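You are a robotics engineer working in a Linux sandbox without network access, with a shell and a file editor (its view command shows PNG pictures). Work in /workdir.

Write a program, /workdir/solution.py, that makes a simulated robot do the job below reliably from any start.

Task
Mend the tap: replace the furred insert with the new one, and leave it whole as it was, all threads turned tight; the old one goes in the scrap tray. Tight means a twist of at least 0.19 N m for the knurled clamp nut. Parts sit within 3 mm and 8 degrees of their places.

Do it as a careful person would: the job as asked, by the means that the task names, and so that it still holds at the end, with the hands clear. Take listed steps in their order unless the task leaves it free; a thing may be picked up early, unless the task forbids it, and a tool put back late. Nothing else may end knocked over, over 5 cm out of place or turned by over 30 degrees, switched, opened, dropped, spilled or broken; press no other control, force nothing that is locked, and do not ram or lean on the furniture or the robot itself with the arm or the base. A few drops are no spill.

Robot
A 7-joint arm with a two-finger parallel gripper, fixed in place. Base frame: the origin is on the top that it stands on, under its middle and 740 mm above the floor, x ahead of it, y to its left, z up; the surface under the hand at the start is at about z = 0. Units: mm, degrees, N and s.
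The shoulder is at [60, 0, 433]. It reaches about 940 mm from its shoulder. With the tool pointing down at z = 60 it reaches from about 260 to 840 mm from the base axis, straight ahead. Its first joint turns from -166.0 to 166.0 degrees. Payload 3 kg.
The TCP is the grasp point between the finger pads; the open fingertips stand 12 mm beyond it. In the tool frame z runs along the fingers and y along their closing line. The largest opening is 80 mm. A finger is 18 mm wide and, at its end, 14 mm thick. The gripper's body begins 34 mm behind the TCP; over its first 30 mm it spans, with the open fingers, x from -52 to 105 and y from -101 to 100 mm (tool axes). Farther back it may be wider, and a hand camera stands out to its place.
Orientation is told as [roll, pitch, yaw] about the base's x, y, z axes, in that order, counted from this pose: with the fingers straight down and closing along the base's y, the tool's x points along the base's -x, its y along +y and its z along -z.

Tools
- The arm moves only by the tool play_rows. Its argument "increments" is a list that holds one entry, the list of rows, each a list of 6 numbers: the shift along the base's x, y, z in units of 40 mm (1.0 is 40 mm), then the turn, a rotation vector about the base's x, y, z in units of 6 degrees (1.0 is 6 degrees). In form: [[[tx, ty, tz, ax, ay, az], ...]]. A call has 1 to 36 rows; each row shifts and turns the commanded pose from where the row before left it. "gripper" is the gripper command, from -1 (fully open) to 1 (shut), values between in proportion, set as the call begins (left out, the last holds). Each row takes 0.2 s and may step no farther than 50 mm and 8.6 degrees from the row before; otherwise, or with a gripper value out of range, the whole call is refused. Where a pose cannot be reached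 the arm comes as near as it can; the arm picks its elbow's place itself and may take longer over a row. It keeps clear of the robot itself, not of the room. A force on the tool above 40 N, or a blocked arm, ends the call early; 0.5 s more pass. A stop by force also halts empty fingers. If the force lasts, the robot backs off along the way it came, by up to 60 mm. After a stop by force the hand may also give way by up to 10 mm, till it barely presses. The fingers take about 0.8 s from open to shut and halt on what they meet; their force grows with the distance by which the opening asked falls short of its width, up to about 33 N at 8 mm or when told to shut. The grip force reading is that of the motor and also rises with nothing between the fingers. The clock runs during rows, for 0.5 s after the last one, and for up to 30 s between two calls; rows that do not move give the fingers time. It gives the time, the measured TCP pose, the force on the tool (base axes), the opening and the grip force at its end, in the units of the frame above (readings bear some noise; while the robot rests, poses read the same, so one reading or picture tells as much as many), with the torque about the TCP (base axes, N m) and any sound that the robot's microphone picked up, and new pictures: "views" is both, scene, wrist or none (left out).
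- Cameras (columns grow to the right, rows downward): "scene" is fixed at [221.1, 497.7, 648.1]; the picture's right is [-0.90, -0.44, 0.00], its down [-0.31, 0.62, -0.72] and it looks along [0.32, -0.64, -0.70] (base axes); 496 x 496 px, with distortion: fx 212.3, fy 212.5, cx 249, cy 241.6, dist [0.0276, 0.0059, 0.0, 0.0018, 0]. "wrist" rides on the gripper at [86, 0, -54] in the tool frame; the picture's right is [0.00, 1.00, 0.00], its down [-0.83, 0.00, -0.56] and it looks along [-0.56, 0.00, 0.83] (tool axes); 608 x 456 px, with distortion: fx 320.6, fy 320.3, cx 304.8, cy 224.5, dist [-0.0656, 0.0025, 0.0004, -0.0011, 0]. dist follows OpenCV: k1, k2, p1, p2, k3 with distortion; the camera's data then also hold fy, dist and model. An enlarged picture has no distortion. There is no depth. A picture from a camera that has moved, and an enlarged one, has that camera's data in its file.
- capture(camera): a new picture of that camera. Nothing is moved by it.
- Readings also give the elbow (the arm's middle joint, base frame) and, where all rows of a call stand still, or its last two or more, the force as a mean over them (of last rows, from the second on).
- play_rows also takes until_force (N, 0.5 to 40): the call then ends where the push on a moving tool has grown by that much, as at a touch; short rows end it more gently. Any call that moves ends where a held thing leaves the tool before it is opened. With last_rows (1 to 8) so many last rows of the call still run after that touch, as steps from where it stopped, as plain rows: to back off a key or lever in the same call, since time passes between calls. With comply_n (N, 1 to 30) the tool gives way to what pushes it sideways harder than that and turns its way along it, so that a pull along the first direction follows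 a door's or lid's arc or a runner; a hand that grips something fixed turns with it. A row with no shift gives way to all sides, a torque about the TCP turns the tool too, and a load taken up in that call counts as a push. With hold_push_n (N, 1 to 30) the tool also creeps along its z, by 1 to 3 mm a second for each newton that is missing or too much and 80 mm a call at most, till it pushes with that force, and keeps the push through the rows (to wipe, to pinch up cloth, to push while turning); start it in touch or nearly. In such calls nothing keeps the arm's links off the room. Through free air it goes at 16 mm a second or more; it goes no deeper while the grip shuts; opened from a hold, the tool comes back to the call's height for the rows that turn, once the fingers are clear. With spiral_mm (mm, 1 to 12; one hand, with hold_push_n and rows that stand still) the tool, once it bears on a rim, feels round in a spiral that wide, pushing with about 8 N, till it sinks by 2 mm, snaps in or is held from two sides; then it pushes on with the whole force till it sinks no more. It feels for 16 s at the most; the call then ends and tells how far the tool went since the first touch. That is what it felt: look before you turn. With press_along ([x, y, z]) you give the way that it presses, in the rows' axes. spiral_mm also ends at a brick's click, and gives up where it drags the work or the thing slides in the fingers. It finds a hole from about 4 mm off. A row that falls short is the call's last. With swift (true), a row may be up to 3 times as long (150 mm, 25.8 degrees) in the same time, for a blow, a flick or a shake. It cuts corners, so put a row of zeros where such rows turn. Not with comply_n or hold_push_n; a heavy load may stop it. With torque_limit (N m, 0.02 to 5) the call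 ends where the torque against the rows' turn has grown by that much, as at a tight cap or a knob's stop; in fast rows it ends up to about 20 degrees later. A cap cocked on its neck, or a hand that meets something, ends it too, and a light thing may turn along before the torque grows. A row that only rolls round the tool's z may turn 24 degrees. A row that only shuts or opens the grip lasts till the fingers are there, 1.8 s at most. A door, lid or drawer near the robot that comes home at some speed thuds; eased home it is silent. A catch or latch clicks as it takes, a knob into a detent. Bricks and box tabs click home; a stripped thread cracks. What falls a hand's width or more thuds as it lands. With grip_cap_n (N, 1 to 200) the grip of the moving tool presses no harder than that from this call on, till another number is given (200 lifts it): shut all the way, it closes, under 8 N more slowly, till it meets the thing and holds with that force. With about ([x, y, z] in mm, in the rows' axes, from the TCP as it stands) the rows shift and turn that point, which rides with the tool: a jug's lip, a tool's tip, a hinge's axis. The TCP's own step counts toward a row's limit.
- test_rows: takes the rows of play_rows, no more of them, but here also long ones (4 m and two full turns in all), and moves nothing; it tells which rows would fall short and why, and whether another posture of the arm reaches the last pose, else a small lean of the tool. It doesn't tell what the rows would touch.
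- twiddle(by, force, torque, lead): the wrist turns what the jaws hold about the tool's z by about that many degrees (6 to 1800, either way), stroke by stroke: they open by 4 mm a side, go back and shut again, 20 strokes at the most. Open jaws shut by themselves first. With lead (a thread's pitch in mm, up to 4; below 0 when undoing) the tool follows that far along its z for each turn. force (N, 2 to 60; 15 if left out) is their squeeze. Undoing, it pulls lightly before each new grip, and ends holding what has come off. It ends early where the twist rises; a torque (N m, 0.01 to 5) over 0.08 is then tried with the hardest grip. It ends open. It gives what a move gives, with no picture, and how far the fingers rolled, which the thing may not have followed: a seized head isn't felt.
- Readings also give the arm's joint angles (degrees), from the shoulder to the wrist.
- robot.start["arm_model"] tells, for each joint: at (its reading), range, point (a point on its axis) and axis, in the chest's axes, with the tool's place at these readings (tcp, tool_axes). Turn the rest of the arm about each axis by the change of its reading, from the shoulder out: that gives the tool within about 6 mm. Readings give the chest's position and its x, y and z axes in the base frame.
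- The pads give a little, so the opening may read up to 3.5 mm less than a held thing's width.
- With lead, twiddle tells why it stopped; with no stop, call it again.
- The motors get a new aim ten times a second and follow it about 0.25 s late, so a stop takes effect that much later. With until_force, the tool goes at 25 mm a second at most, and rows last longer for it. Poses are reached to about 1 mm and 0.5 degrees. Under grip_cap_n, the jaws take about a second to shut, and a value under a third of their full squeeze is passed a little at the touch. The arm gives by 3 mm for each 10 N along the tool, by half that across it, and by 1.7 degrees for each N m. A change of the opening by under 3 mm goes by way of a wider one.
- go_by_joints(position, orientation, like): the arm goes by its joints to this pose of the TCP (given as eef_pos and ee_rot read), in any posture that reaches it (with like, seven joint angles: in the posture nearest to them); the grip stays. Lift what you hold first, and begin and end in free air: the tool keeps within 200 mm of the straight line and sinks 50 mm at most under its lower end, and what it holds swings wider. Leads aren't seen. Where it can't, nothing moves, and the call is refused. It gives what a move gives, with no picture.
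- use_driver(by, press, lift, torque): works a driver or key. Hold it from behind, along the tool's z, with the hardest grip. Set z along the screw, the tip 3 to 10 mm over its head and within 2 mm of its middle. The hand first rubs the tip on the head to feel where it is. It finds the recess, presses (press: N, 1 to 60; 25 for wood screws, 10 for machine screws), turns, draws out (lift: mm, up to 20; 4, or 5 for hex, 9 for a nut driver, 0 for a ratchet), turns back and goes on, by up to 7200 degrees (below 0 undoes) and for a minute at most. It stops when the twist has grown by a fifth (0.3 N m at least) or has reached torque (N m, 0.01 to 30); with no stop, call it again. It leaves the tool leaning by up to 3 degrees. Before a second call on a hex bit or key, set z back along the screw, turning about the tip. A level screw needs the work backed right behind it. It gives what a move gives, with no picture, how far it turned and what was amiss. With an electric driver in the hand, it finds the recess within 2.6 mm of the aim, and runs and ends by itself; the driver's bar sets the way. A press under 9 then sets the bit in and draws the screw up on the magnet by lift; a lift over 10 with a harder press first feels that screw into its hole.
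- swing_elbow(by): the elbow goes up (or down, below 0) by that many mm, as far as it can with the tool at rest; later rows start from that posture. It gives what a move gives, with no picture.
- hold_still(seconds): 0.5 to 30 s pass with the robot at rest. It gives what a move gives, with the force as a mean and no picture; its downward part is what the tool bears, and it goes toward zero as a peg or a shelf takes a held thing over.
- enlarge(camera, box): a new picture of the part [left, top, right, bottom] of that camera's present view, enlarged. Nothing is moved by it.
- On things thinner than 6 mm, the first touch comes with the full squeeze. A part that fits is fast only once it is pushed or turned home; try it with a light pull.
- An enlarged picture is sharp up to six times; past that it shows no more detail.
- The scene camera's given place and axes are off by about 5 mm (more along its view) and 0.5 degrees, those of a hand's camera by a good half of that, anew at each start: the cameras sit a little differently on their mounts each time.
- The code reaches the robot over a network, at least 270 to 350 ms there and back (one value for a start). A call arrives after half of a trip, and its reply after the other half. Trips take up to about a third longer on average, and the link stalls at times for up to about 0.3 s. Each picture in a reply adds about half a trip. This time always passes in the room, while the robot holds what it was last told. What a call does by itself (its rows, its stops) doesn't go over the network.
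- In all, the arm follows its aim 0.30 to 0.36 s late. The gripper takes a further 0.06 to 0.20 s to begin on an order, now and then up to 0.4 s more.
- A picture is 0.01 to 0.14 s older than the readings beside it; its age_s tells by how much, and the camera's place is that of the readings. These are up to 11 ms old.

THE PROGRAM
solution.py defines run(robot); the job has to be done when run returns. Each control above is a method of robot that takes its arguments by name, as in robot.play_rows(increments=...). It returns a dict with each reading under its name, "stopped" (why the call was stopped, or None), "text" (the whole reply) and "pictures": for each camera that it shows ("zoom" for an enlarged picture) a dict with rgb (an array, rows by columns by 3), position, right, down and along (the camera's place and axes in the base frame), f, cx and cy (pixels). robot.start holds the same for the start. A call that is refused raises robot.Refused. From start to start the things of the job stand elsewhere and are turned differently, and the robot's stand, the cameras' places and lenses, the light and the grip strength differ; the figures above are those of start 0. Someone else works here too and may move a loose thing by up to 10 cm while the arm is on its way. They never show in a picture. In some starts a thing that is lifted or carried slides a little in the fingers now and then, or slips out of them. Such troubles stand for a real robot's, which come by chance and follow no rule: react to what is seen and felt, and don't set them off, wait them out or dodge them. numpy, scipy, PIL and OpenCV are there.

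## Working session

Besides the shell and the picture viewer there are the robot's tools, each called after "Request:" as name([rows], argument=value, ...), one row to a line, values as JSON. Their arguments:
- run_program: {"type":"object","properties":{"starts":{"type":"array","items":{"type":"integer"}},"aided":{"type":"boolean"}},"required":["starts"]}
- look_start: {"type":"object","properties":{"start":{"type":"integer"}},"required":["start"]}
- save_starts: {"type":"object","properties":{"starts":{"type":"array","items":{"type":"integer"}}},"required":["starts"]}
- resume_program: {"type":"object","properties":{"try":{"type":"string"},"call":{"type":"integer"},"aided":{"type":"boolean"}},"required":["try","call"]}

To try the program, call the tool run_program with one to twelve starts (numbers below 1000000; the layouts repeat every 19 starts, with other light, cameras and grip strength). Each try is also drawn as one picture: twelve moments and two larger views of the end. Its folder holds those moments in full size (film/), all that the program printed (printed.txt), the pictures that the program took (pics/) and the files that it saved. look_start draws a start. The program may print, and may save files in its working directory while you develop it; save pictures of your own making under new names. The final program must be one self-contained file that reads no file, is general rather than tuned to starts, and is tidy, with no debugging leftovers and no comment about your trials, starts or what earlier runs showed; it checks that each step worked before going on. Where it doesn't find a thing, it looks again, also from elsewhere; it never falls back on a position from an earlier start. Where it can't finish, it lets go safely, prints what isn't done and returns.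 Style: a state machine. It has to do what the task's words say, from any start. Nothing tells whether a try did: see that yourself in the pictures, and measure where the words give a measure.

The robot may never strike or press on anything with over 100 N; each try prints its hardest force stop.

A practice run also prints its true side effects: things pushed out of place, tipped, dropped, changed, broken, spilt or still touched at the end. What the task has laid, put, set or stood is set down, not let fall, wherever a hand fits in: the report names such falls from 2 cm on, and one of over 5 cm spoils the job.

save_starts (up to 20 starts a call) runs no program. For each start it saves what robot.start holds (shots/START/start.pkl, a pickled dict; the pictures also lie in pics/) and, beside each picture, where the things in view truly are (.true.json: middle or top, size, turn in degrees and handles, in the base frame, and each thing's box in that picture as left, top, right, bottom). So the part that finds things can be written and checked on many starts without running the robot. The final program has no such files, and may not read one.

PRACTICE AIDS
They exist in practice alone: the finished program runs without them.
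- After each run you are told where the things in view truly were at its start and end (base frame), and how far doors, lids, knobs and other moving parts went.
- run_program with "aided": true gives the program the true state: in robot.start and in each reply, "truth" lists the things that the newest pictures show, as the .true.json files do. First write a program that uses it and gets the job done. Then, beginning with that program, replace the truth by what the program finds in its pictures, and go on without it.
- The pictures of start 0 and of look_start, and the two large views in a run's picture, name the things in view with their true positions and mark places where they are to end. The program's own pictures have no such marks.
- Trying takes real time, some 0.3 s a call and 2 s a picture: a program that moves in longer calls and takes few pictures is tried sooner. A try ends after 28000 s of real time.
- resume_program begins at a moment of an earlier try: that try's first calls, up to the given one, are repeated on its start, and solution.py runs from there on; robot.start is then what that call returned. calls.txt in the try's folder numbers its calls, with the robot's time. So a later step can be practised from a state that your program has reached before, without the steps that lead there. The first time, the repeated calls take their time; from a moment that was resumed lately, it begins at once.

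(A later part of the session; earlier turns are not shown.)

```bash
cd /workdir; cat src/a_geometry.py src/d_arm.py src/z_dev.py; cat build.sh mont.py hook4.py
```

```text
"""Mends a mixer tap: strips it, swaps the furred insert and builds it up again.

Units are mm, degrees, N and s. Poses are 4 x 4 matrices in the base frame.
"""
import math
from contextlib import suppress
from dataclasses import dataclass, field, replace
from functools import partial
from itertools import chain, islice, product, takewhile

import cv2
import numpy as np
from numpy.linalg import inv, norm
from scipy import ndimage
from scipy.optimize import least_squares
from scipy.spatial.transform import Rotation


# ---------------------------------------------------------------- geometry

def pose(place=(0, 0, 0), yaw=0.0, pitch=0.0, roll=0.0):
    matrix = np.eye(4)
    matrix[:3, :3] = Rotation.from_euler("xyz", [roll, pitch, yaw], degrees=True).as_matrix()
    matrix[:len(place), 3] = place
    return matrix


def nudge(change):
    """The pose made of a shift and a rotation vector in degrees."""
    matrix = pose(change[:3])
    matrix[:3, :3] = Rotation.from_rotvec(change[3:], degrees=True).as_matrix()
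    return matrix


def jogged(matrix, change):
    """A pose shifted and turned on the spot, in the base's axes."""
    return nudge(np.r_[matrix[:3, 3] + change[:3], change[3:]]) @ moved_to(matrix, (0, 0, 0))


def raised(matrix, z):
    return pose((0, 0, z)) @ matrix


def moved_to(matrix, place):
    moved = matrix.copy()
    moved[:len(place), 3] = place
    return moved


def apart(a, b):
    """The level distance between two poses."""
    return norm(a[:2, 3] - b[:2, 3])


def steps_through(poses):
    """The shifts and turns that lead from the first pose through the others."""
    poses = np.array(poses)
    turns = Rotation.from_matrix(poses[1:, :3, :3] @ poses[:-1, :3, :3].transpose(0, 2, 1))
    return np.hstack([np.diff(poses[:, :3, 3], axis=0), turns.as_rotvec(degrees=True)])


def apply(matrix, points):
    return np.asarray(points, float) @ matrix[:3, :3].T + matrix[:3, 3]


def wrap(angle, period=360.0):
    return (angle + period / 2) % period - period / 2


def yaw_of(matrix):
    return math.degrees(math.atan2(matrix[1, 0], matrix[0, 0]))


def tilt_of(matrix):
    return math.degrees(math.acos(np.clip(matrix[2, 2], -1, 1)))


def heading(angle):
    return np.array([math.cos(math.radians(angle)), math.sin(math.radians(angle))])


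def circle(radius, z, x=0.0, y=0.0):
    """Points of a level circle, each with its tangent."""
    a = np.linspace(0, 2 * np.pi, int(np.clip(3 * radius, 12, 64)), endpoint=False)
    c, s = np.cos(a), np.sin(a)
    return np.c_[x + radius * c, y + radius * s, z + 0 * a, -s, c, 0 * a]


def line(start, end, spacing=2.0):
    """Points of a straight edge, each with its tangent."""
    start, end = np.array(start, float), np.array(end, float)
    length = norm(end - start)
    share = np.linspace(0, 1, int(np.clip(length / spacing, 5, 40)) + 2)[1:-1, None]
    return np.hstack([start + share * (end - start), 0 * share + (end - start) / length])


def rectangle(x0, x1, y, z, corner=0.0, spacing=2.0):
    """The four sides of a level rectangle, without its rounded corners."""
    return [line((x0 + corner, -y, z), (x1 - corner, -y, z), spacing),
            line((x1, corner - y, z), (x1, y - corner, z), spacing),
            line((x1 - corner, y, z), (x0 + corner, y, z), spacing),
            line((x0, y - corner, z), (x0, corner - y, z), spacing)]


def posts(x, y, z0, z1):
    """The four upright edges of a block."""
    return [line((i * x, j * y, z0), (i * x, j * y, z1)) for i in (-1, 1) for j in (-1, 1)]


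class Shape:
    """A thing's look: its sharp edges, and the solids that may hide them.

    drums are (radius, bottom, top) about the z axis, blocks (x0, x1, half width, bottom, top).
    """

    def __init__(self, edges=(), drums=(), blocks=()):
        self.edges, self.drums, self.blocks = list(edges), list(drums), list(blocks)

    def __add__(self, other):
        return Shape(self.edges + other.edges, self.drums + other.drums,
                     self.blocks + other.blocks)

    def raised(self, z):
        return Shape([edge + [0, 0, z, 0, 0, 0] for edge in self.edges],
                     [(r, z0 + z, z1 + z) for r, z0, z1 in self.drums],
                     [(x0, x1, y, z0 + z, z1 + z) for x0, x1, y, z0, z1 in self.blocks])

    def bare(self):
        """The solids alone."""
        return Shape([], self.drums, self.blocks)

    def boxes(self):
        """The solids' bounding boxes, each as two opposite corners."""
        return ([((-r, -r, z0), (r, r, z1)) for r, z0, z1 in self.drums]
                + [((x0, -y, z0), (x1, y, z1)) for x0, x1, y, z0, z1 in self.blocks])

    def outline(self):
        """Points all over the outside."""
        rings = [circle(r, z) for r, z0, z1 in self.drums for z in np.arange(z1, z0, -20)]
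        rims = [side for x0, x1, y, _, z1 in self.blocks for side in rectangle(x0, x1, y, z1)]
        return np.vstack(self.edges + rings + rims)[::3, :3]

    def seen_from(self, eye):
        """The edge points that can be seen from a place, with their tangents."""
        edges = np.vstack(self.edges + self.flanks(eye))
        return edges[~self.hides(edges[:, :3], eye)]

    def flanks(self, eye):
        """The outlines of the drums that are seen from their side."""
        lines = []
        for radius, z0, z1 in self.drums:
            if norm(eye[:2]) > max(1.7 * abs(eye[2] - z1), 2 * radius):
                for side in (-1, 1):
                    angle = math.atan2(eye[1], eye[0]) + side * math.acos(radius / norm(eye[:2]))
                    x, y = radius * math.cos(angle), radius * math.sin(angle)
                    lines.append(line((x, y, z0), (x, y, z1)))
        return lines

    def hides(self, points, eye, skin=0.4):
        ray = eye - points
        ray[np.abs(ray) < 1e-6] = 1e-6

        def span(axis, low, high):
            ends = (np.array([[low + skin], [high - skin]]) - points[:, axis]) / ray[:, axis]
            return ends.min(0), ends.max(0)

        def crossed(*spans):
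            enter, leave = zip(*spans)
            return np.maximum(np.max(enter, 0), 0) < np.minimum(np.min(leave, 0), 1)

        hidden = np.zeros(len(points), bool)
        flat = (ray[:, :2] ** 2).sum(1)
        nearest = -(points[:, :2] * ray[:, :2]).sum(1) / flat
        miss = ((points[:, :2] + nearest[:, None] * ray[:, :2]) ** 2).sum(1)
        for radius, z0, z1 in self.drums:
            half = np.sqrt(np.maximum((radius - skin) ** 2 - miss, 0) / flat)
            hidden |= crossed((nearest - half, nearest + half), span(2, z0, z1))
        for x0, x1, y, z0, z1 in self.blocks:
            hidden |= crossed(span(0, x0, x1), span(1, -y, y), span(2, z0, z1))
        return hidden


# ---------------------------------------------------------------- the arm

SHOULDER = np.array([60.0, 0.0, 433.0])
MAST = np.array([-170.0, 168.0])   # stands on a rear corner of the robot's stand
UPPER_ARM, FOREARM, HAND_LENGTH = 327.0, 393.0, 207.0
DOWN = pose(pitch=180)
WIDE_OPEN = 80.0
HARD, GENTLE, LIGHT = 200, 28, 4   # caps on the grip's force
ROW_UNITS = np.repeat([40, 6], 3)   # mm and degrees
LEAST_TWIST, MIDDLE_TWIST, MOST_TWIST = -90.0, 45.0, 180.0


class Setback(Exception):
    """A step did not work; it may be tried again."""


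class OutOfReach(Setback):
    """The arm fell short of a pose."""


class HemmedIn(Setback):
    """The hand has no room to take the part."""


class Slipped(Setback):
    """The part has left the fingers."""


def bearing(place):
    return math.degrees(math.atan2(place[1] - SHOULDER[1], place[0] - SHOULDER[0]))


def twist_of(tool):
    """The hand's turn against the arm's own direction."""
    return wrap(yaw_of(tool @ DOWN) - bearing(tool[:, 3]) - MIDDLE_TWIST) + MIDDLE_TWIST


def upright(place, twist):
    """The tool's pose with the fingers straight down."""
    return pose(place, bearing(place) + twist) @ DOWN


def wrist_of(tool):
    """How far the wrist is out from the shoulder, and how far over it."""
    out, along = np.r_[heading(bearing(tool[:, 3])), 0], tool[:3, 2]
    wrist = tool[:3, 3] - SHOULDER - HAND_LENGTH * along - 88 * (out - (out @ along) * along)
    return wrist @ out, wrist[2]


def shortfall(tool):
    """How far a pose must move out from the base (in, below 0) to be well within reach."""
    out, up = wrist_of(tool)
    least, most = (math.sqrt(max(r * r - up * up, 0)) - out for r in (218, 703))
    body = apply(tool, (0, 0, -100)) - SHOULDER
    return min(max(0, least, 228 - norm(body[:2])), most)


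def forearm_slope(tool):
    """How steeply the forearm comes down to the wrist."""
    out, up = wrist_of(tool)
    span = math.hypot(out, up)
    bend = math.acos(min((FOREARM ** 2 + span ** 2 - UPPER_ARM ** 2) / (2 * FOREARM * span), 1))
    return math.degrees(bend - math.atan2(up, out))


def strain(tool):
    """Roughly how far the sixth joint must bend back beyond an easy angle."""
    lean, heel = (math.asin(tool[:2, 2] @ heading(bearing(tool[:, 3]) + turn)) for turn in (0, 90))
    return max(0, forearm_slope(tool) + math.degrees(lean + abs(heel) / 2) - 102)


def within_reach(tool):
    return pose(shortfall(tool) * heading(bearing(tool[:, 3]))) @ tool


def in_reach(tool):
    return shortfall(tool) == 0 and LEAST_TWIST + 10 <= twist_of(tool) <= MOST_TWIST - 10


def between(start, end, shares):
    """Poses on the straight way from one to another, with the wrist turning within its range."""
    def terms(tool):
        lean = tool @ inv(upright(tool[:3, 3], twist_of(tool)))
        return np.r_[tool[:3, 3], twist_of(tool),
                     Rotation.from_matrix(lean[:3, :3]).as_rotvec(degrees=True)]

    first, last = terms(start), terms(end)
    mixes = (first + share * (last - first) for share in shares)
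    return [jogged(upright(x[:3], x[3]), np.r_[0, 0, 0, x[4:]]) for x in mixes]


def rows_through(poses):
    return [(steps_through(poses) / ROW_UNITS).tolist()]


def leg(start, end, step=42.0, rate=8.0):
    """Poses to an end, at most step mm and rate degrees apart, with a soft start and stop."""
    count = max(norm(end[:3, 3] - start[:3, 3]) / step, abs(twist_of(end) - twist_of(start)) / rate)
    ramp = 3 if step > 10 else 1
    while True:
        count = math.ceil(count) + 1
        speeds = np.minimum(np.minimum(np.arange(count) + 1, np.arange(count, 0, -1)), ramp)
        poses = between(start, end, np.cumsum(speeds) / speeds.sum())
        poses = [within_reach(tool) for tool in poses]
        steps = steps_through([within_reach(start)] + poses)
        over = max(norm(steps[:, :3], axis=1).max() / step, norm(steps[:, 3:], axis=1).max() / rate)
        if over <= 1:
            return poses
        count = count * min(over, 1.2) - 0.5


class Arm:
    """Moves the hand, keeps its readings and takes its pictures."""

    def __init__(self, robot):
        self.robot = robot
        self.part = None    # what the fingers hold
        self.held = None    # its pose in the tool's frame
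        self.span = None    # the opening with which it was taken
        self.read(robot.start)
        self.aim = self.tool
        self.camera = Camera(robot.start["pictures"]["wrist"], self.tool)

    def read(self, reply):
        roll, pitch, yaw = reply["ee_rot"]
        self.tool = pose(reply["eef_pos"], yaw, pitch, roll) @ DOWN
        self.opening = reply["grip_width"]
        self.torque = reply["moment"][2]
        self.joints = reply["joint angles"]
        self.elbow = reply["elbow"]

    def drift(self):
        """How far the elbow or the wrist has turned out of the arm's upright plane."""
        return max(abs(self.joints[2]), abs(self.joints[4]))

    def is_hooked(self):
        """Whether the forearm passes behind the mast."""
        x, y, _ = self.tool[:3, 3] - self.elbow
        return (MAST - self.elbow[:2]) @ (-y, x) < 85 * math.hypot(x, y)

    def unhook(self):
        """Leads the hand on round the mast, over the shoulder, until it is in front of it."""
        x, y = self.tool[:2, 3] - MAST
        angles = np.arange(math.degrees(math.atan2(y, x)) % 360, 400, 3)
        way = [upright((*MAST + 180 * heading(angle), 550), MIDDLE_TWIST) for angle in angles]
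        self.spin(MIDDLE_TWIST)
        self.move(way[0])
        self.follow(way)

    def straighten(self, tool):
        """Goes to an upright pose in the plain posture; needs free air all round."""
        place = tool[:3, 3]
        like = [bearing(place), 0, 0, self.joints[3], 0, 50, -twist_of(tool)]
        self.read(self.robot.go_by_joints(position=place.tolist(), like=like,
                                          orientation=[0, 0, yaw_of(tool @ DOWN)]))
        self.aim = tool

    def reaches(self, tool):
        """Asks the arm whether it can come down to a pose from where it is."""
        ends = [raised(end, max(0, 220 - end[2, 3])) for end in (self.aim, tool)]
        way = [within_reach(step) for step in between(*ends, np.linspace(0, 1, 5))]
        reply = self.robot.test_rows(increments=rows_through([self.aim, *way, raised(tool, -5)]))
        return f"{len(way) + 1} (row" not in reply["text"]

    def first_in_reach(self, options):
        """Of (pose, merit) pairs, the best pose that the arm reaches."""
        tools = [tool for tool, _ in ranked(options)]
        if not tools:
            raise Setback("no pose for the hand is within reach")
        return next(filter(self.reaches, tools[:8] + tools[8:80:4]), tools[0])

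    def follow(self, poses, opening=None, **options):
        """Plays the rows through the poses; tells whether a touch or twist ended them early."""
        if opening is not None:
            options["gripper"] = float(np.clip(1 - opening / 40, -1, 1))
        guarded = options.keys() & {"until_force", "torque_limit", "hold_push_n"}
        stopped = None
        while poses and not stopped:
            batch, poses = poses[:36], poses[36:]
            reply = self.robot.play_rows(increments=rows_through([self.aim] + batch), **options)
            self.read(reply)
            stopped = reply["stopped"] or ""
            miss = steps_through([self.tool, batch[-1]])
            short = "out of reach" in reply["text"] and not stopped and norm(miss) > 4
            if "row's line" in stopped:
                self.aim = raised(batch[-1], self.tool[2, 3] - batch[-1][2, 3])
            elif stopped or short or "hold_push_n" in options:
                self.aim = self.tool
            else:
                self.aim = batch[-1]
            if self.part:
                self.part.pose = self.tool @ self.held
                if self.opening < self.span - 6:
                    raise Slipped(f"the {self.part.name} slipped from the fingers")
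            if short:
                raise OutOfReach("a pose was out of reach")
            if stopped and not guarded:
                raise Setback(stopped)
        return bool(stopped)

    def move(self, *goals, opening=None, wary=False):
        """Goes by way of the goals; when wary, slowly and only until it touches something."""
        goals = [within_reach(goal) for goal in goals]
        poses = [tool for start, end in zip([self.aim] + goals, goals) for tool in leg(start, end)]
        if self.follow(poses, opening, **({"until_force": 8} if wary else {})):
            raise Setback("the hand met something on its way")

    def ease(self, goal, opening=None):
        """Comes slowly to a pose in free air nearby, and learns from what it is missed by."""
        for _ in range(3):
            self.follow(leg(self.aim, goal, 5, 3) + [goal], opening)
            close = norm(self.tool[:3, 3] - goal[:3, 3]) < 1.5
            self.aim = between(self.aim, self.tool, [0.35 if close else 0.8])[0]
            if close:
                return

    def feel(self, z, force, step=5.0, slow=0.0):
        """Goes straight up or down to a height, the last mm slowly; tells whether it touched."""
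        end = raised(self.aim, z - self.aim[2, 3])
        if slow and self.aim[2, 3] > z + slow:
            poses = leg(self.aim, raised(end, slow), step) + leg(raised(end, slow), end, 2)
        else:
            poses = leg(self.aim, end, 2 if slow else step)
        return self.follow(poses, until_force=force)

    def spin(self, twist, rise=0.0, rate=22.0, **options):
        """Turns the hand on the spot."""
        start = upright(self.aim[:3, 3], twist_of(self.aim))
        end = upright(self.aim[:3, 3] + [0, 0, rise], twist)
        return self.follow([start] + leg(start, end, 5, rate), **options)

    def shut_on(self, part, squeeze=HARD):
        """Closes the fingers and makes sure that they hold the part."""
        self.follow([self.aim], opening=0, grip_cap_n=squeeze)
        if not part.is_held_by(self.opening):
            self.follow([self.aim], opening=part.width + 26)
            raise Setback(f"the fingers did not close on the {part.name}")
        self.part, self.held, self.span = part, inv(self.tool) @ part.pose, self.opening
        self.held[1, 3] = 0

    def let_go(self, gap=24.0):
        self.part = None
        self.follow([self.aim], opening=self.opening + gap)

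    def look(self):
        picture = self.robot.capture(camera="wrist")["pictures"]["wrist"]
        return View(self.camera, picture, self.opening)

    def look_at(self, thing, placed, margin):
        """An enlarged view of the room that a thing takes at a pose, with a margin round it."""
        low, high = (f(thing.shape.outline(), 0) for f in (np.min, np.max))
        corners = np.array(np.meshgrid(*zip(low - [margin, margin, 0], high + [margin, margin, 0])))
        to_camera = inv(self.tool @ self.camera.mount) @ placed
        pixels = to_pixels(self.camera.lens, apply(to_camera, corners.reshape(3, -1).T))
        size = np.array(self.camera.lens["rgb"].shape[1::-1])
        pixels = np.clip(pixels, 0, size)
        half = size / 2 * np.clip((np.ptp(pixels, axis=0) / size).max(), 1 / 6, 1)
        if half[0] > 0.45 * size[0]:
            return self.look()
        middle = np.clip((pixels.min(0) + pixels.max(0)) / 2, half, size - half)
        box = [int(x) for x in np.r_[middle - half, middle + half]]
        picture = self.robot.enlarge(camera="wrist", box=box)["pictures"]["zoom"]
        return View(self.camera, picture, self.opening)

    def look_round(self, take=None):
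        """Views to four sides from where the hand stands."""
        twists = np.linspace(LEAST_TWIST, MOST_TWIST, 4)
        views = []
        for twist in twists if twist_of(self.aim) < MIDDLE_TWIST else twists[::-1]:
            self.spin(twist)
            views.append((take or self.look)())
        return views


# ================================================================ development appendix
import json as _json, time as _time, traceback as _tb
from PIL import Image as _Image
_LOG = open('log.txt', 'w')
def _log(*a): print(*a, file=_LOG, flush=True)
np.set_printoptions(precision=2, suppress=True, linewidth=200)
_S = dict(n=0, calls=0, job=None, state='', truth={}, r=None)
_NAMES = {'lever':'tap lever','heat stop ring':'heat stop ring','shroud':'tap shroud','clamp nut':'knurled clamp nut','cartridge':'tap cartridge','furred insert':'furred insert','new insert':'new insert','scrap tray':'scrap tray','pressure ring':'pressure ring'}
def _p(m): return 'None' if m is None else '(%.1f %.1f %.1f y%.1f t%.1f)' % (*m[:3, 3], yaw_of(m), tilt_of(m))
def _true(th):
    t = _S['truth'].get(_NAMES[th.name])
    return '' if not t else 'TRUE %s y%s t%s' % (t.get('centre', t.get('top')), t['yaw'], t.get('tilt'))
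_T0 = _time.time()
def _count():
    _S['calls'] += 1
    if _S['calls'] > 1500 or _time.time() - _T0 > 4000: raise RuntimeError('dev cap')
class _Spy:
    def __init__(s, robot): s.robot = robot; s.start = robot.start; s.Refused = robot.Refused; _S['r'] = robot.start
    def _note(s, r):
        _count()
        _S['truth'].update({t['name']: t for t in (r.get('truth') or [])})
        for k, p in (r.get('pictures') or {}).items():
            job = _S['job']
            name = '%03d_%s_%s%s' % (_S['n'], _S['state'], job.part.name.split()[-1 if 'insert' not in job.part.name else 0] if job.steps else '', 'z' if k == 'zoom' else ''); _S['n'] += 1
            _Image.fromarray(p['rgb']).save(name + '.png', compress_level=1)
            _json.dump({a: np.array(b).tolist() for a, b in p.items() if a != 'rgb'} | {'eef': _S['r']['eef_pos'], 'rot': _S['r']['ee_rot'], 'truth': _S['truth'], 'w': _S['r']['grip_width'], 'err': job.arm.camera.error.tolist()}, open(name + '.json', 'w'))
            _log(_S['calls'], '   pic', name)
        return r
    def capture(s, **k): return s._note(s.robot.capture(**k))
    def test_rows(s, **k):
        r = s.robot.test_rows(**k); _count()
        if 'every row' not in r['text']: _log(_S['calls'], '   test', r['text'][:170])
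        return r
    def go_by_joints(s, **k):
        j = _S['r']['joint angles']
        try: r = s._note(s.robot.go_by_joints(**k))
        except s.Refused as e: _count(); _log(_S['calls'], '   go_by_joints refused', e, j); raise
        _S['r'] = r; _log(_S['calls'], '   go_by_joints', j, '->', r['joint angles'], 't', r['time'], 'e', np.round(np.array(r['eef_pos']) - k['position'], 1), r['stopped'] or '')
        return r
    def enlarge(s, **k): return s._note(s.robot.enlarge(**k))
    def play_rows(s, **k):
        rows = np.array(k['increments'][0]); goal = _S['job'].arm.aim[:3, 3] + rows[:, :3].sum(0) * 40
        r = s._note(s.robot.play_rows(**k)); _S['r'] = r
        extra = [l[:150] for l in r['text'].split('\n') if not l.startswith(('joints allow', 'mean force', 'stopped in')) and l.split(':')[0] not in ('time','eef_pos','ee_rot','contact_force','moment','grip_width','finger_force','joint angles','elbow','chest position','chest axes')]
        _log(_S['calls'], ' n%d' % len(rows), {a[:7]: round(b, 2) for a, b in k.items() if a != 'increments'} or '', 't', r['time'], 'p', r['eef_pos'], 'e', np.round(np.array(r['eef_pos']) - goal, 1), 'r', r['ee_rot'], 'F', r['contact_force'], 'Mz', r['moment'][2], 'w', r['grip_width'], 'f', r['finger_force'], 'j', ' '.join('%.0f' % j for j in r['joint angles']), 'STOP ' + r['stopped'][:50] if r['stopped'] else '', extra or '')
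        return r
def _wrap_state(name):
    f = getattr(Job, name)
    def g(self):
        _S['state'] = name; t = _time.process_time()
        _log('==', name, self.part.name if self.steps else '', 'tries', self.tries)
        try: return f(self)
        except Exception as e: _log('!!', type(e).__name__, e); raise
        finally:
            if name in ('survey', 'find_axis'): _log('   tap', _p(self.bench.tap), 'tray', _p(self.things.tray.pose), 'new', _p(self.things.new.pose), 'cam', self.arm.camera.error, _true(self.things.shroud), 'cpu %.1f' % (_time.process_time() - t))
    g.__name__ = name
    setattr(Job, name, g)
for _n in 'unfold survey look search shove dangle grasp find_axis straddle_nut unscrew lift park regrasp scrap fit tighten check back_off after_slip finish give_up'.split(): _wrap_state(_n)
_refine = refine
def refine(*a, **k):
    out = _refine(*a, **k); _S.setdefault('ag', []).append(round(float(out[1]), 2)); return out
def _wrap_fn(name):
    f = globals()[name]
    def g(thing, view, guess, *a):
        _S['ag'] = []; out = f(thing, view, guess, *a)
        _log('   ', name, thing.name, 'guess', _p(guess), '->', _p(out), _S['ag'], _true(thing)); return out
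    globals()[name] = g
_wrap_fn('locate'); _wrap_fn('locate_held')
_identify = identify
def identify(part, views, guesses, *a):
    _S['ag'] = []; out = _identify(part, views, guesses, *a)
    _log('    identify', part.name, 'guess', _p(guesses[0]), '->', _p(out), sorted(_S['ag'])[::-1][:6], _true(part)); return out
_grasp = Bench.grasp
def _g(self, part, now):
    tool = _grasp(self, part, now); _log('    grasp pose', _p(tool @ DOWN), 'twist %.0f room %.0f' % (twist_of(tool), clearance(tool, part.width + 26, self.solids(part)))); return tool
Bench.grasp = _g
def run(robot):
    job = _S['job'] = Job(_Spy(robot))
    try: job.run()
    except Exception: _log(_tb.format_exc()); print(_tb.format_exc()[-600:])
    print('end', _S['r']['time'], 'calls', _S['calls'], 'left', len(job.steps))
#!/bin/bash
# build.sh [dev|final]
cat src/[a-y]_*.py > mend.py
[ "$1" = dev ] && cat mend.py src/z_dev.py > solution.py
[ "$1" = final ] && cp mend.py solution.py
python3 -c "import mend"
import sys
from PIL import Image, ImageDraw
cols=int(sys.argv[1]); fs=sys.argv[2:]
W,H=608,456
M=Image.new('RGB',(W*cols,H*((len(fs)+cols-1)//cols)))
for i,f in enumerate(fs):
    im=Image.open(f).convert('RGB'); im.thumbnail((W,H)); ImageDraw.Draw(im).text((4,4),f.split('/')[-1],fill=(255,0,0)); M.paste(im,((i%cols)*W,(i//cols)*H))
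M.save('pics/m.png')

# practice: lets a part go at a chance moment after it is taken, as a slip would
import random
_rng = random.Random(0); _H = dict(plan={}, rows=None)
_follow = Arm.follow
def _f(self, poses, opening=None, **options):
    job = _S['job']
    key = (job.part.name, job.deliver.__name__) if job.steps else None
    if self.part and key in _H['plan'] and _S['state'] in ('lift', 'park', 'fit', 'scrap') and 'hold_push_n' not in options:
        left = _H['plan'][key]
        if left >= len(poses): _H['plan'][key] -= len(poses)
        else:
            del _H['plan'][key]
            if left: _follow(self, poses[:left], opening, **options)
            part, self.part = self.part, None
            print('DROP', key, _S['state'], _p(part.pose), 'off %.0f' % apart(part.pose, job.bench.tap))
            with suppress(Setback): _follow(self, [self.aim] + poses[left:left + 2], opening=self.opening + 6)
            with suppress(Setback): _follow(self, [self.aim], opening=0)
            self.part = part
            if self.opening < self.span - 6: raise Slipped('practice')
            print('  caught again')
            poses = poses[left + 2:] or poses[-1:]
    return _follow(self, poses, opening, **options)
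Arm.follow = _f
_adv = Job.advance
def _a(self):
    _H['plan'].pop((self.part.name, self.deliver.__name__), None)
    if not _H['plan'] and _SHORT and self.part is not self.things.nut: print('ALL RECOVERED'); return self.finish
    return _adv(self)
Job.advance = _a
_run = run
_SHORT = False
def run(robot):
    _rng.seed(int(robot.start['pictures']['wrist']['rgb'].sum()))
    keys = [(n, 'park') for n in ('lever', 'heat stop ring', 'shroud', 'clamp nut', 'cartridge')] + [('furred insert', 'scrap')] + [(n, 'fit') for n in ('new insert', 'cartridge', 'clamp nut', 'shroud', 'heat stop ring', 'lever')]
    _H['plan'] = {k: _rng.randrange(3, 52 if k[1] == 'fit' else 36) for k in _rng.sample(keys, 4)}
    if _rng.random() < 0.35: _H['plan'][('clamp nut', 'park')] = _rng.randrange(2, 9)
    if _rng.random() < 0.35: _H['plan'][('furred insert', 'scrap')] = _rng.randrange(20, 32)
    print(_H['plan'])
    _run(robot)
```

```bash
cd /workdir; sed -n 80,260p runs/061_start441/calls.txt | tr '\n' ';' | sed 's/play_rows/P/g; s/capture/C/g; s/enlarge/E/g'; echo; ls runs/061_start441/pics/*zoom.png | xargs -n1 basename | tr '\n' ' '; cat runs/061_start441/pics/069_zoom.json; cd runs/061_start441/pics; cd /workdir; python3 mont.py 3 $(ls runs/061_start441/pics/*wrist.png | sed -n '14p;18p;22p;26p;30p;34p;38p;42p;46p')
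```

```text
80 151.7 s P;81 152.1 s E;82 154.6 s P;83 154.9 s E;84 160.0 s P;85 162.0 s P;86 170.0 s P;87 173.2 s P;88 175.0 s P;89 178.4 s P;90 180.0 s P;91 180.3 s C;92 182.8 s P;93 183.1 s C;94 185.7 s P;95 186.0 s C;96 188.6 s P;97 188.9 s C;98 193.3 s P;99 194.7 s P;100 195.1 s E;101 197.6 s P;102 197.9 s E;103 200.5 s P;104 200.9 s E;105 203.4 s P;106 203.7 s E;107 212.9 s P;108 215.1 s go_by_joints;109 219.3 s P;110 221.3 s P;111 229.3 s P;112 232.7 s P;113 234.5 s P;114 238.5 s P;115 241.1 s P;116 241.4 s C;117 243.9 s P;118 244.3 s C;119 246.9 s P;120 247.2 s C;121 249.7 s P;122 250.0 s C;123 254.8 s P;124 256.4 s P;125 256.8 s E;126 259.3 s P;127 259.6 s E;128 262.1 s P;129 262.5 s E;130 265.0 s P;131 265.3 s E;132 275.9 s P;133 277.1 s P;134 278.8 s P;135 286.9 s P;136 292.1 s P;137 293.9 s P;138 297.3 s P;139 298.9 s P;140 299.3 s C;141 301.9 s P;142 302.2 s C;143 304.7 s P;144 305.0 s C;145 307.6 s P;146 307.9 s C;147 315.9 s P;148 317.8 s go_by_joints;149 321.1 s P;150 323.8 s P;151 324.2 s E;152 326.7 s P;153 327.0 s E;154 329.6 s P;155 329.9 s E;156 332.4 s P;157 332.8 s E;158 341.5 s P;159 343.1 s go_by_joints;160 348.1 s P;161 349.9 s P;162 357.9 s P;163 361.1 s P;164 362.9 s P;165 368.1 s P;166 369.3 s go_by_joints;167 371.9 s P;168 374.8 s P;169 375.1 s C;170 377.6 s P;171 377.9 s C;172 380.5 s P;173 380.8 s C;174 383.3 s P;175 383.6 s C;176 388.3 s P;177 389.7 s P;178 390.0 s E;179 392.6 s P;180 393.0 s E;181 395.5 s P;182 395.8 s E;183 398.4 s P;184 398.8 s E;185 408.1 s P;186 410.0 s go_by_joints;187 414.2 s P;188 416.2 s P;189 424.2 s P;190 427.6 s P;191 429.4 s P;192 433.4 s P;193 436.2 s P;194 436.5 s C;195 439.2 s P;196 439.5 s C;197 442.1 s P;198 442.6 s C;199 445.1 s P;200 445.5 s C;201 449.9 s P;202 451.3 s P;203 451.6 s E;204 454.1 s P;205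 454.4 s E;206 457.0 s P;207 457.4 s E;208 459.9 s P;209 460.2 s E;210 465.8 s P;211 471.8 s P;212 473.7 s go_by_joints;213 475.9 s P;214 478.7 s P;215 479.0 s C;216 481.6 s P;217 481.9 s C;218 484.4 s P;219 484.8 s C;220 487.3 s P;221 487.6 s C;222 491.8 s P;223 493.2 s P;224 493.5 s E;225 496.0 s P;226 496.3 s E;227 499.0 s P;228 499.3 s E;229 501.8 s P;230 502.1 s E;231 507.6 s P;232 513.6 s P;233 515.5 s go_by_joints;234 517.7 s P;235 520.5 s P;236 520.8 s C;237 523.3 s P;238 523.7 s C;239 526.2 s P;240 526.5 s C;241 529.1 s P;242 529.4 s C;243 533.8 s P;244 535.2 s P;245 535.5 s E;246 538.0 s P;247 538.4 s E;248 541.0 s P;249 541.3 s E;250 543.8 s P;251 544.1 s E;252 547.4 s P;
037_zoom.png 069_zoom.png 071_zoom.png 074_zoom.png 076_zoom.png 098_zoom.png 100_zoom.png 102_zoom.png 105_zoom.png 126_zoom.png 128_zoom.png 130_zoom.png 132_zoom.png 156_zoom.png 158_zoom.png 160_zoom.png 162_zoom.png 186_zoom.png 188_zoom.png 190_zoom.png 192_zoom.png 216_zoom.png 218_zoom.png 220_zoom.png 222_zoom.png 243_zoom.png 245_zoom.png 248_zoom.png 250_zoom.png 266_zoom.png 268_zoom.png 270_zoom.png 272_zoom.png 289_zoom.png 291_zoom.png 293_zoom.png 295_zoom.png {"position": [590.0, -509.1, 285.6], "right": [-0.6911, -0.7227, -0.0015], "down": [-0.5995, 0.5721, 0.5597], "along": [-0.4036, 0.3878, -0.8287], "f": 667.6, "cx": 321.5, "cy": 381.5, "age_s": 0.048}
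```

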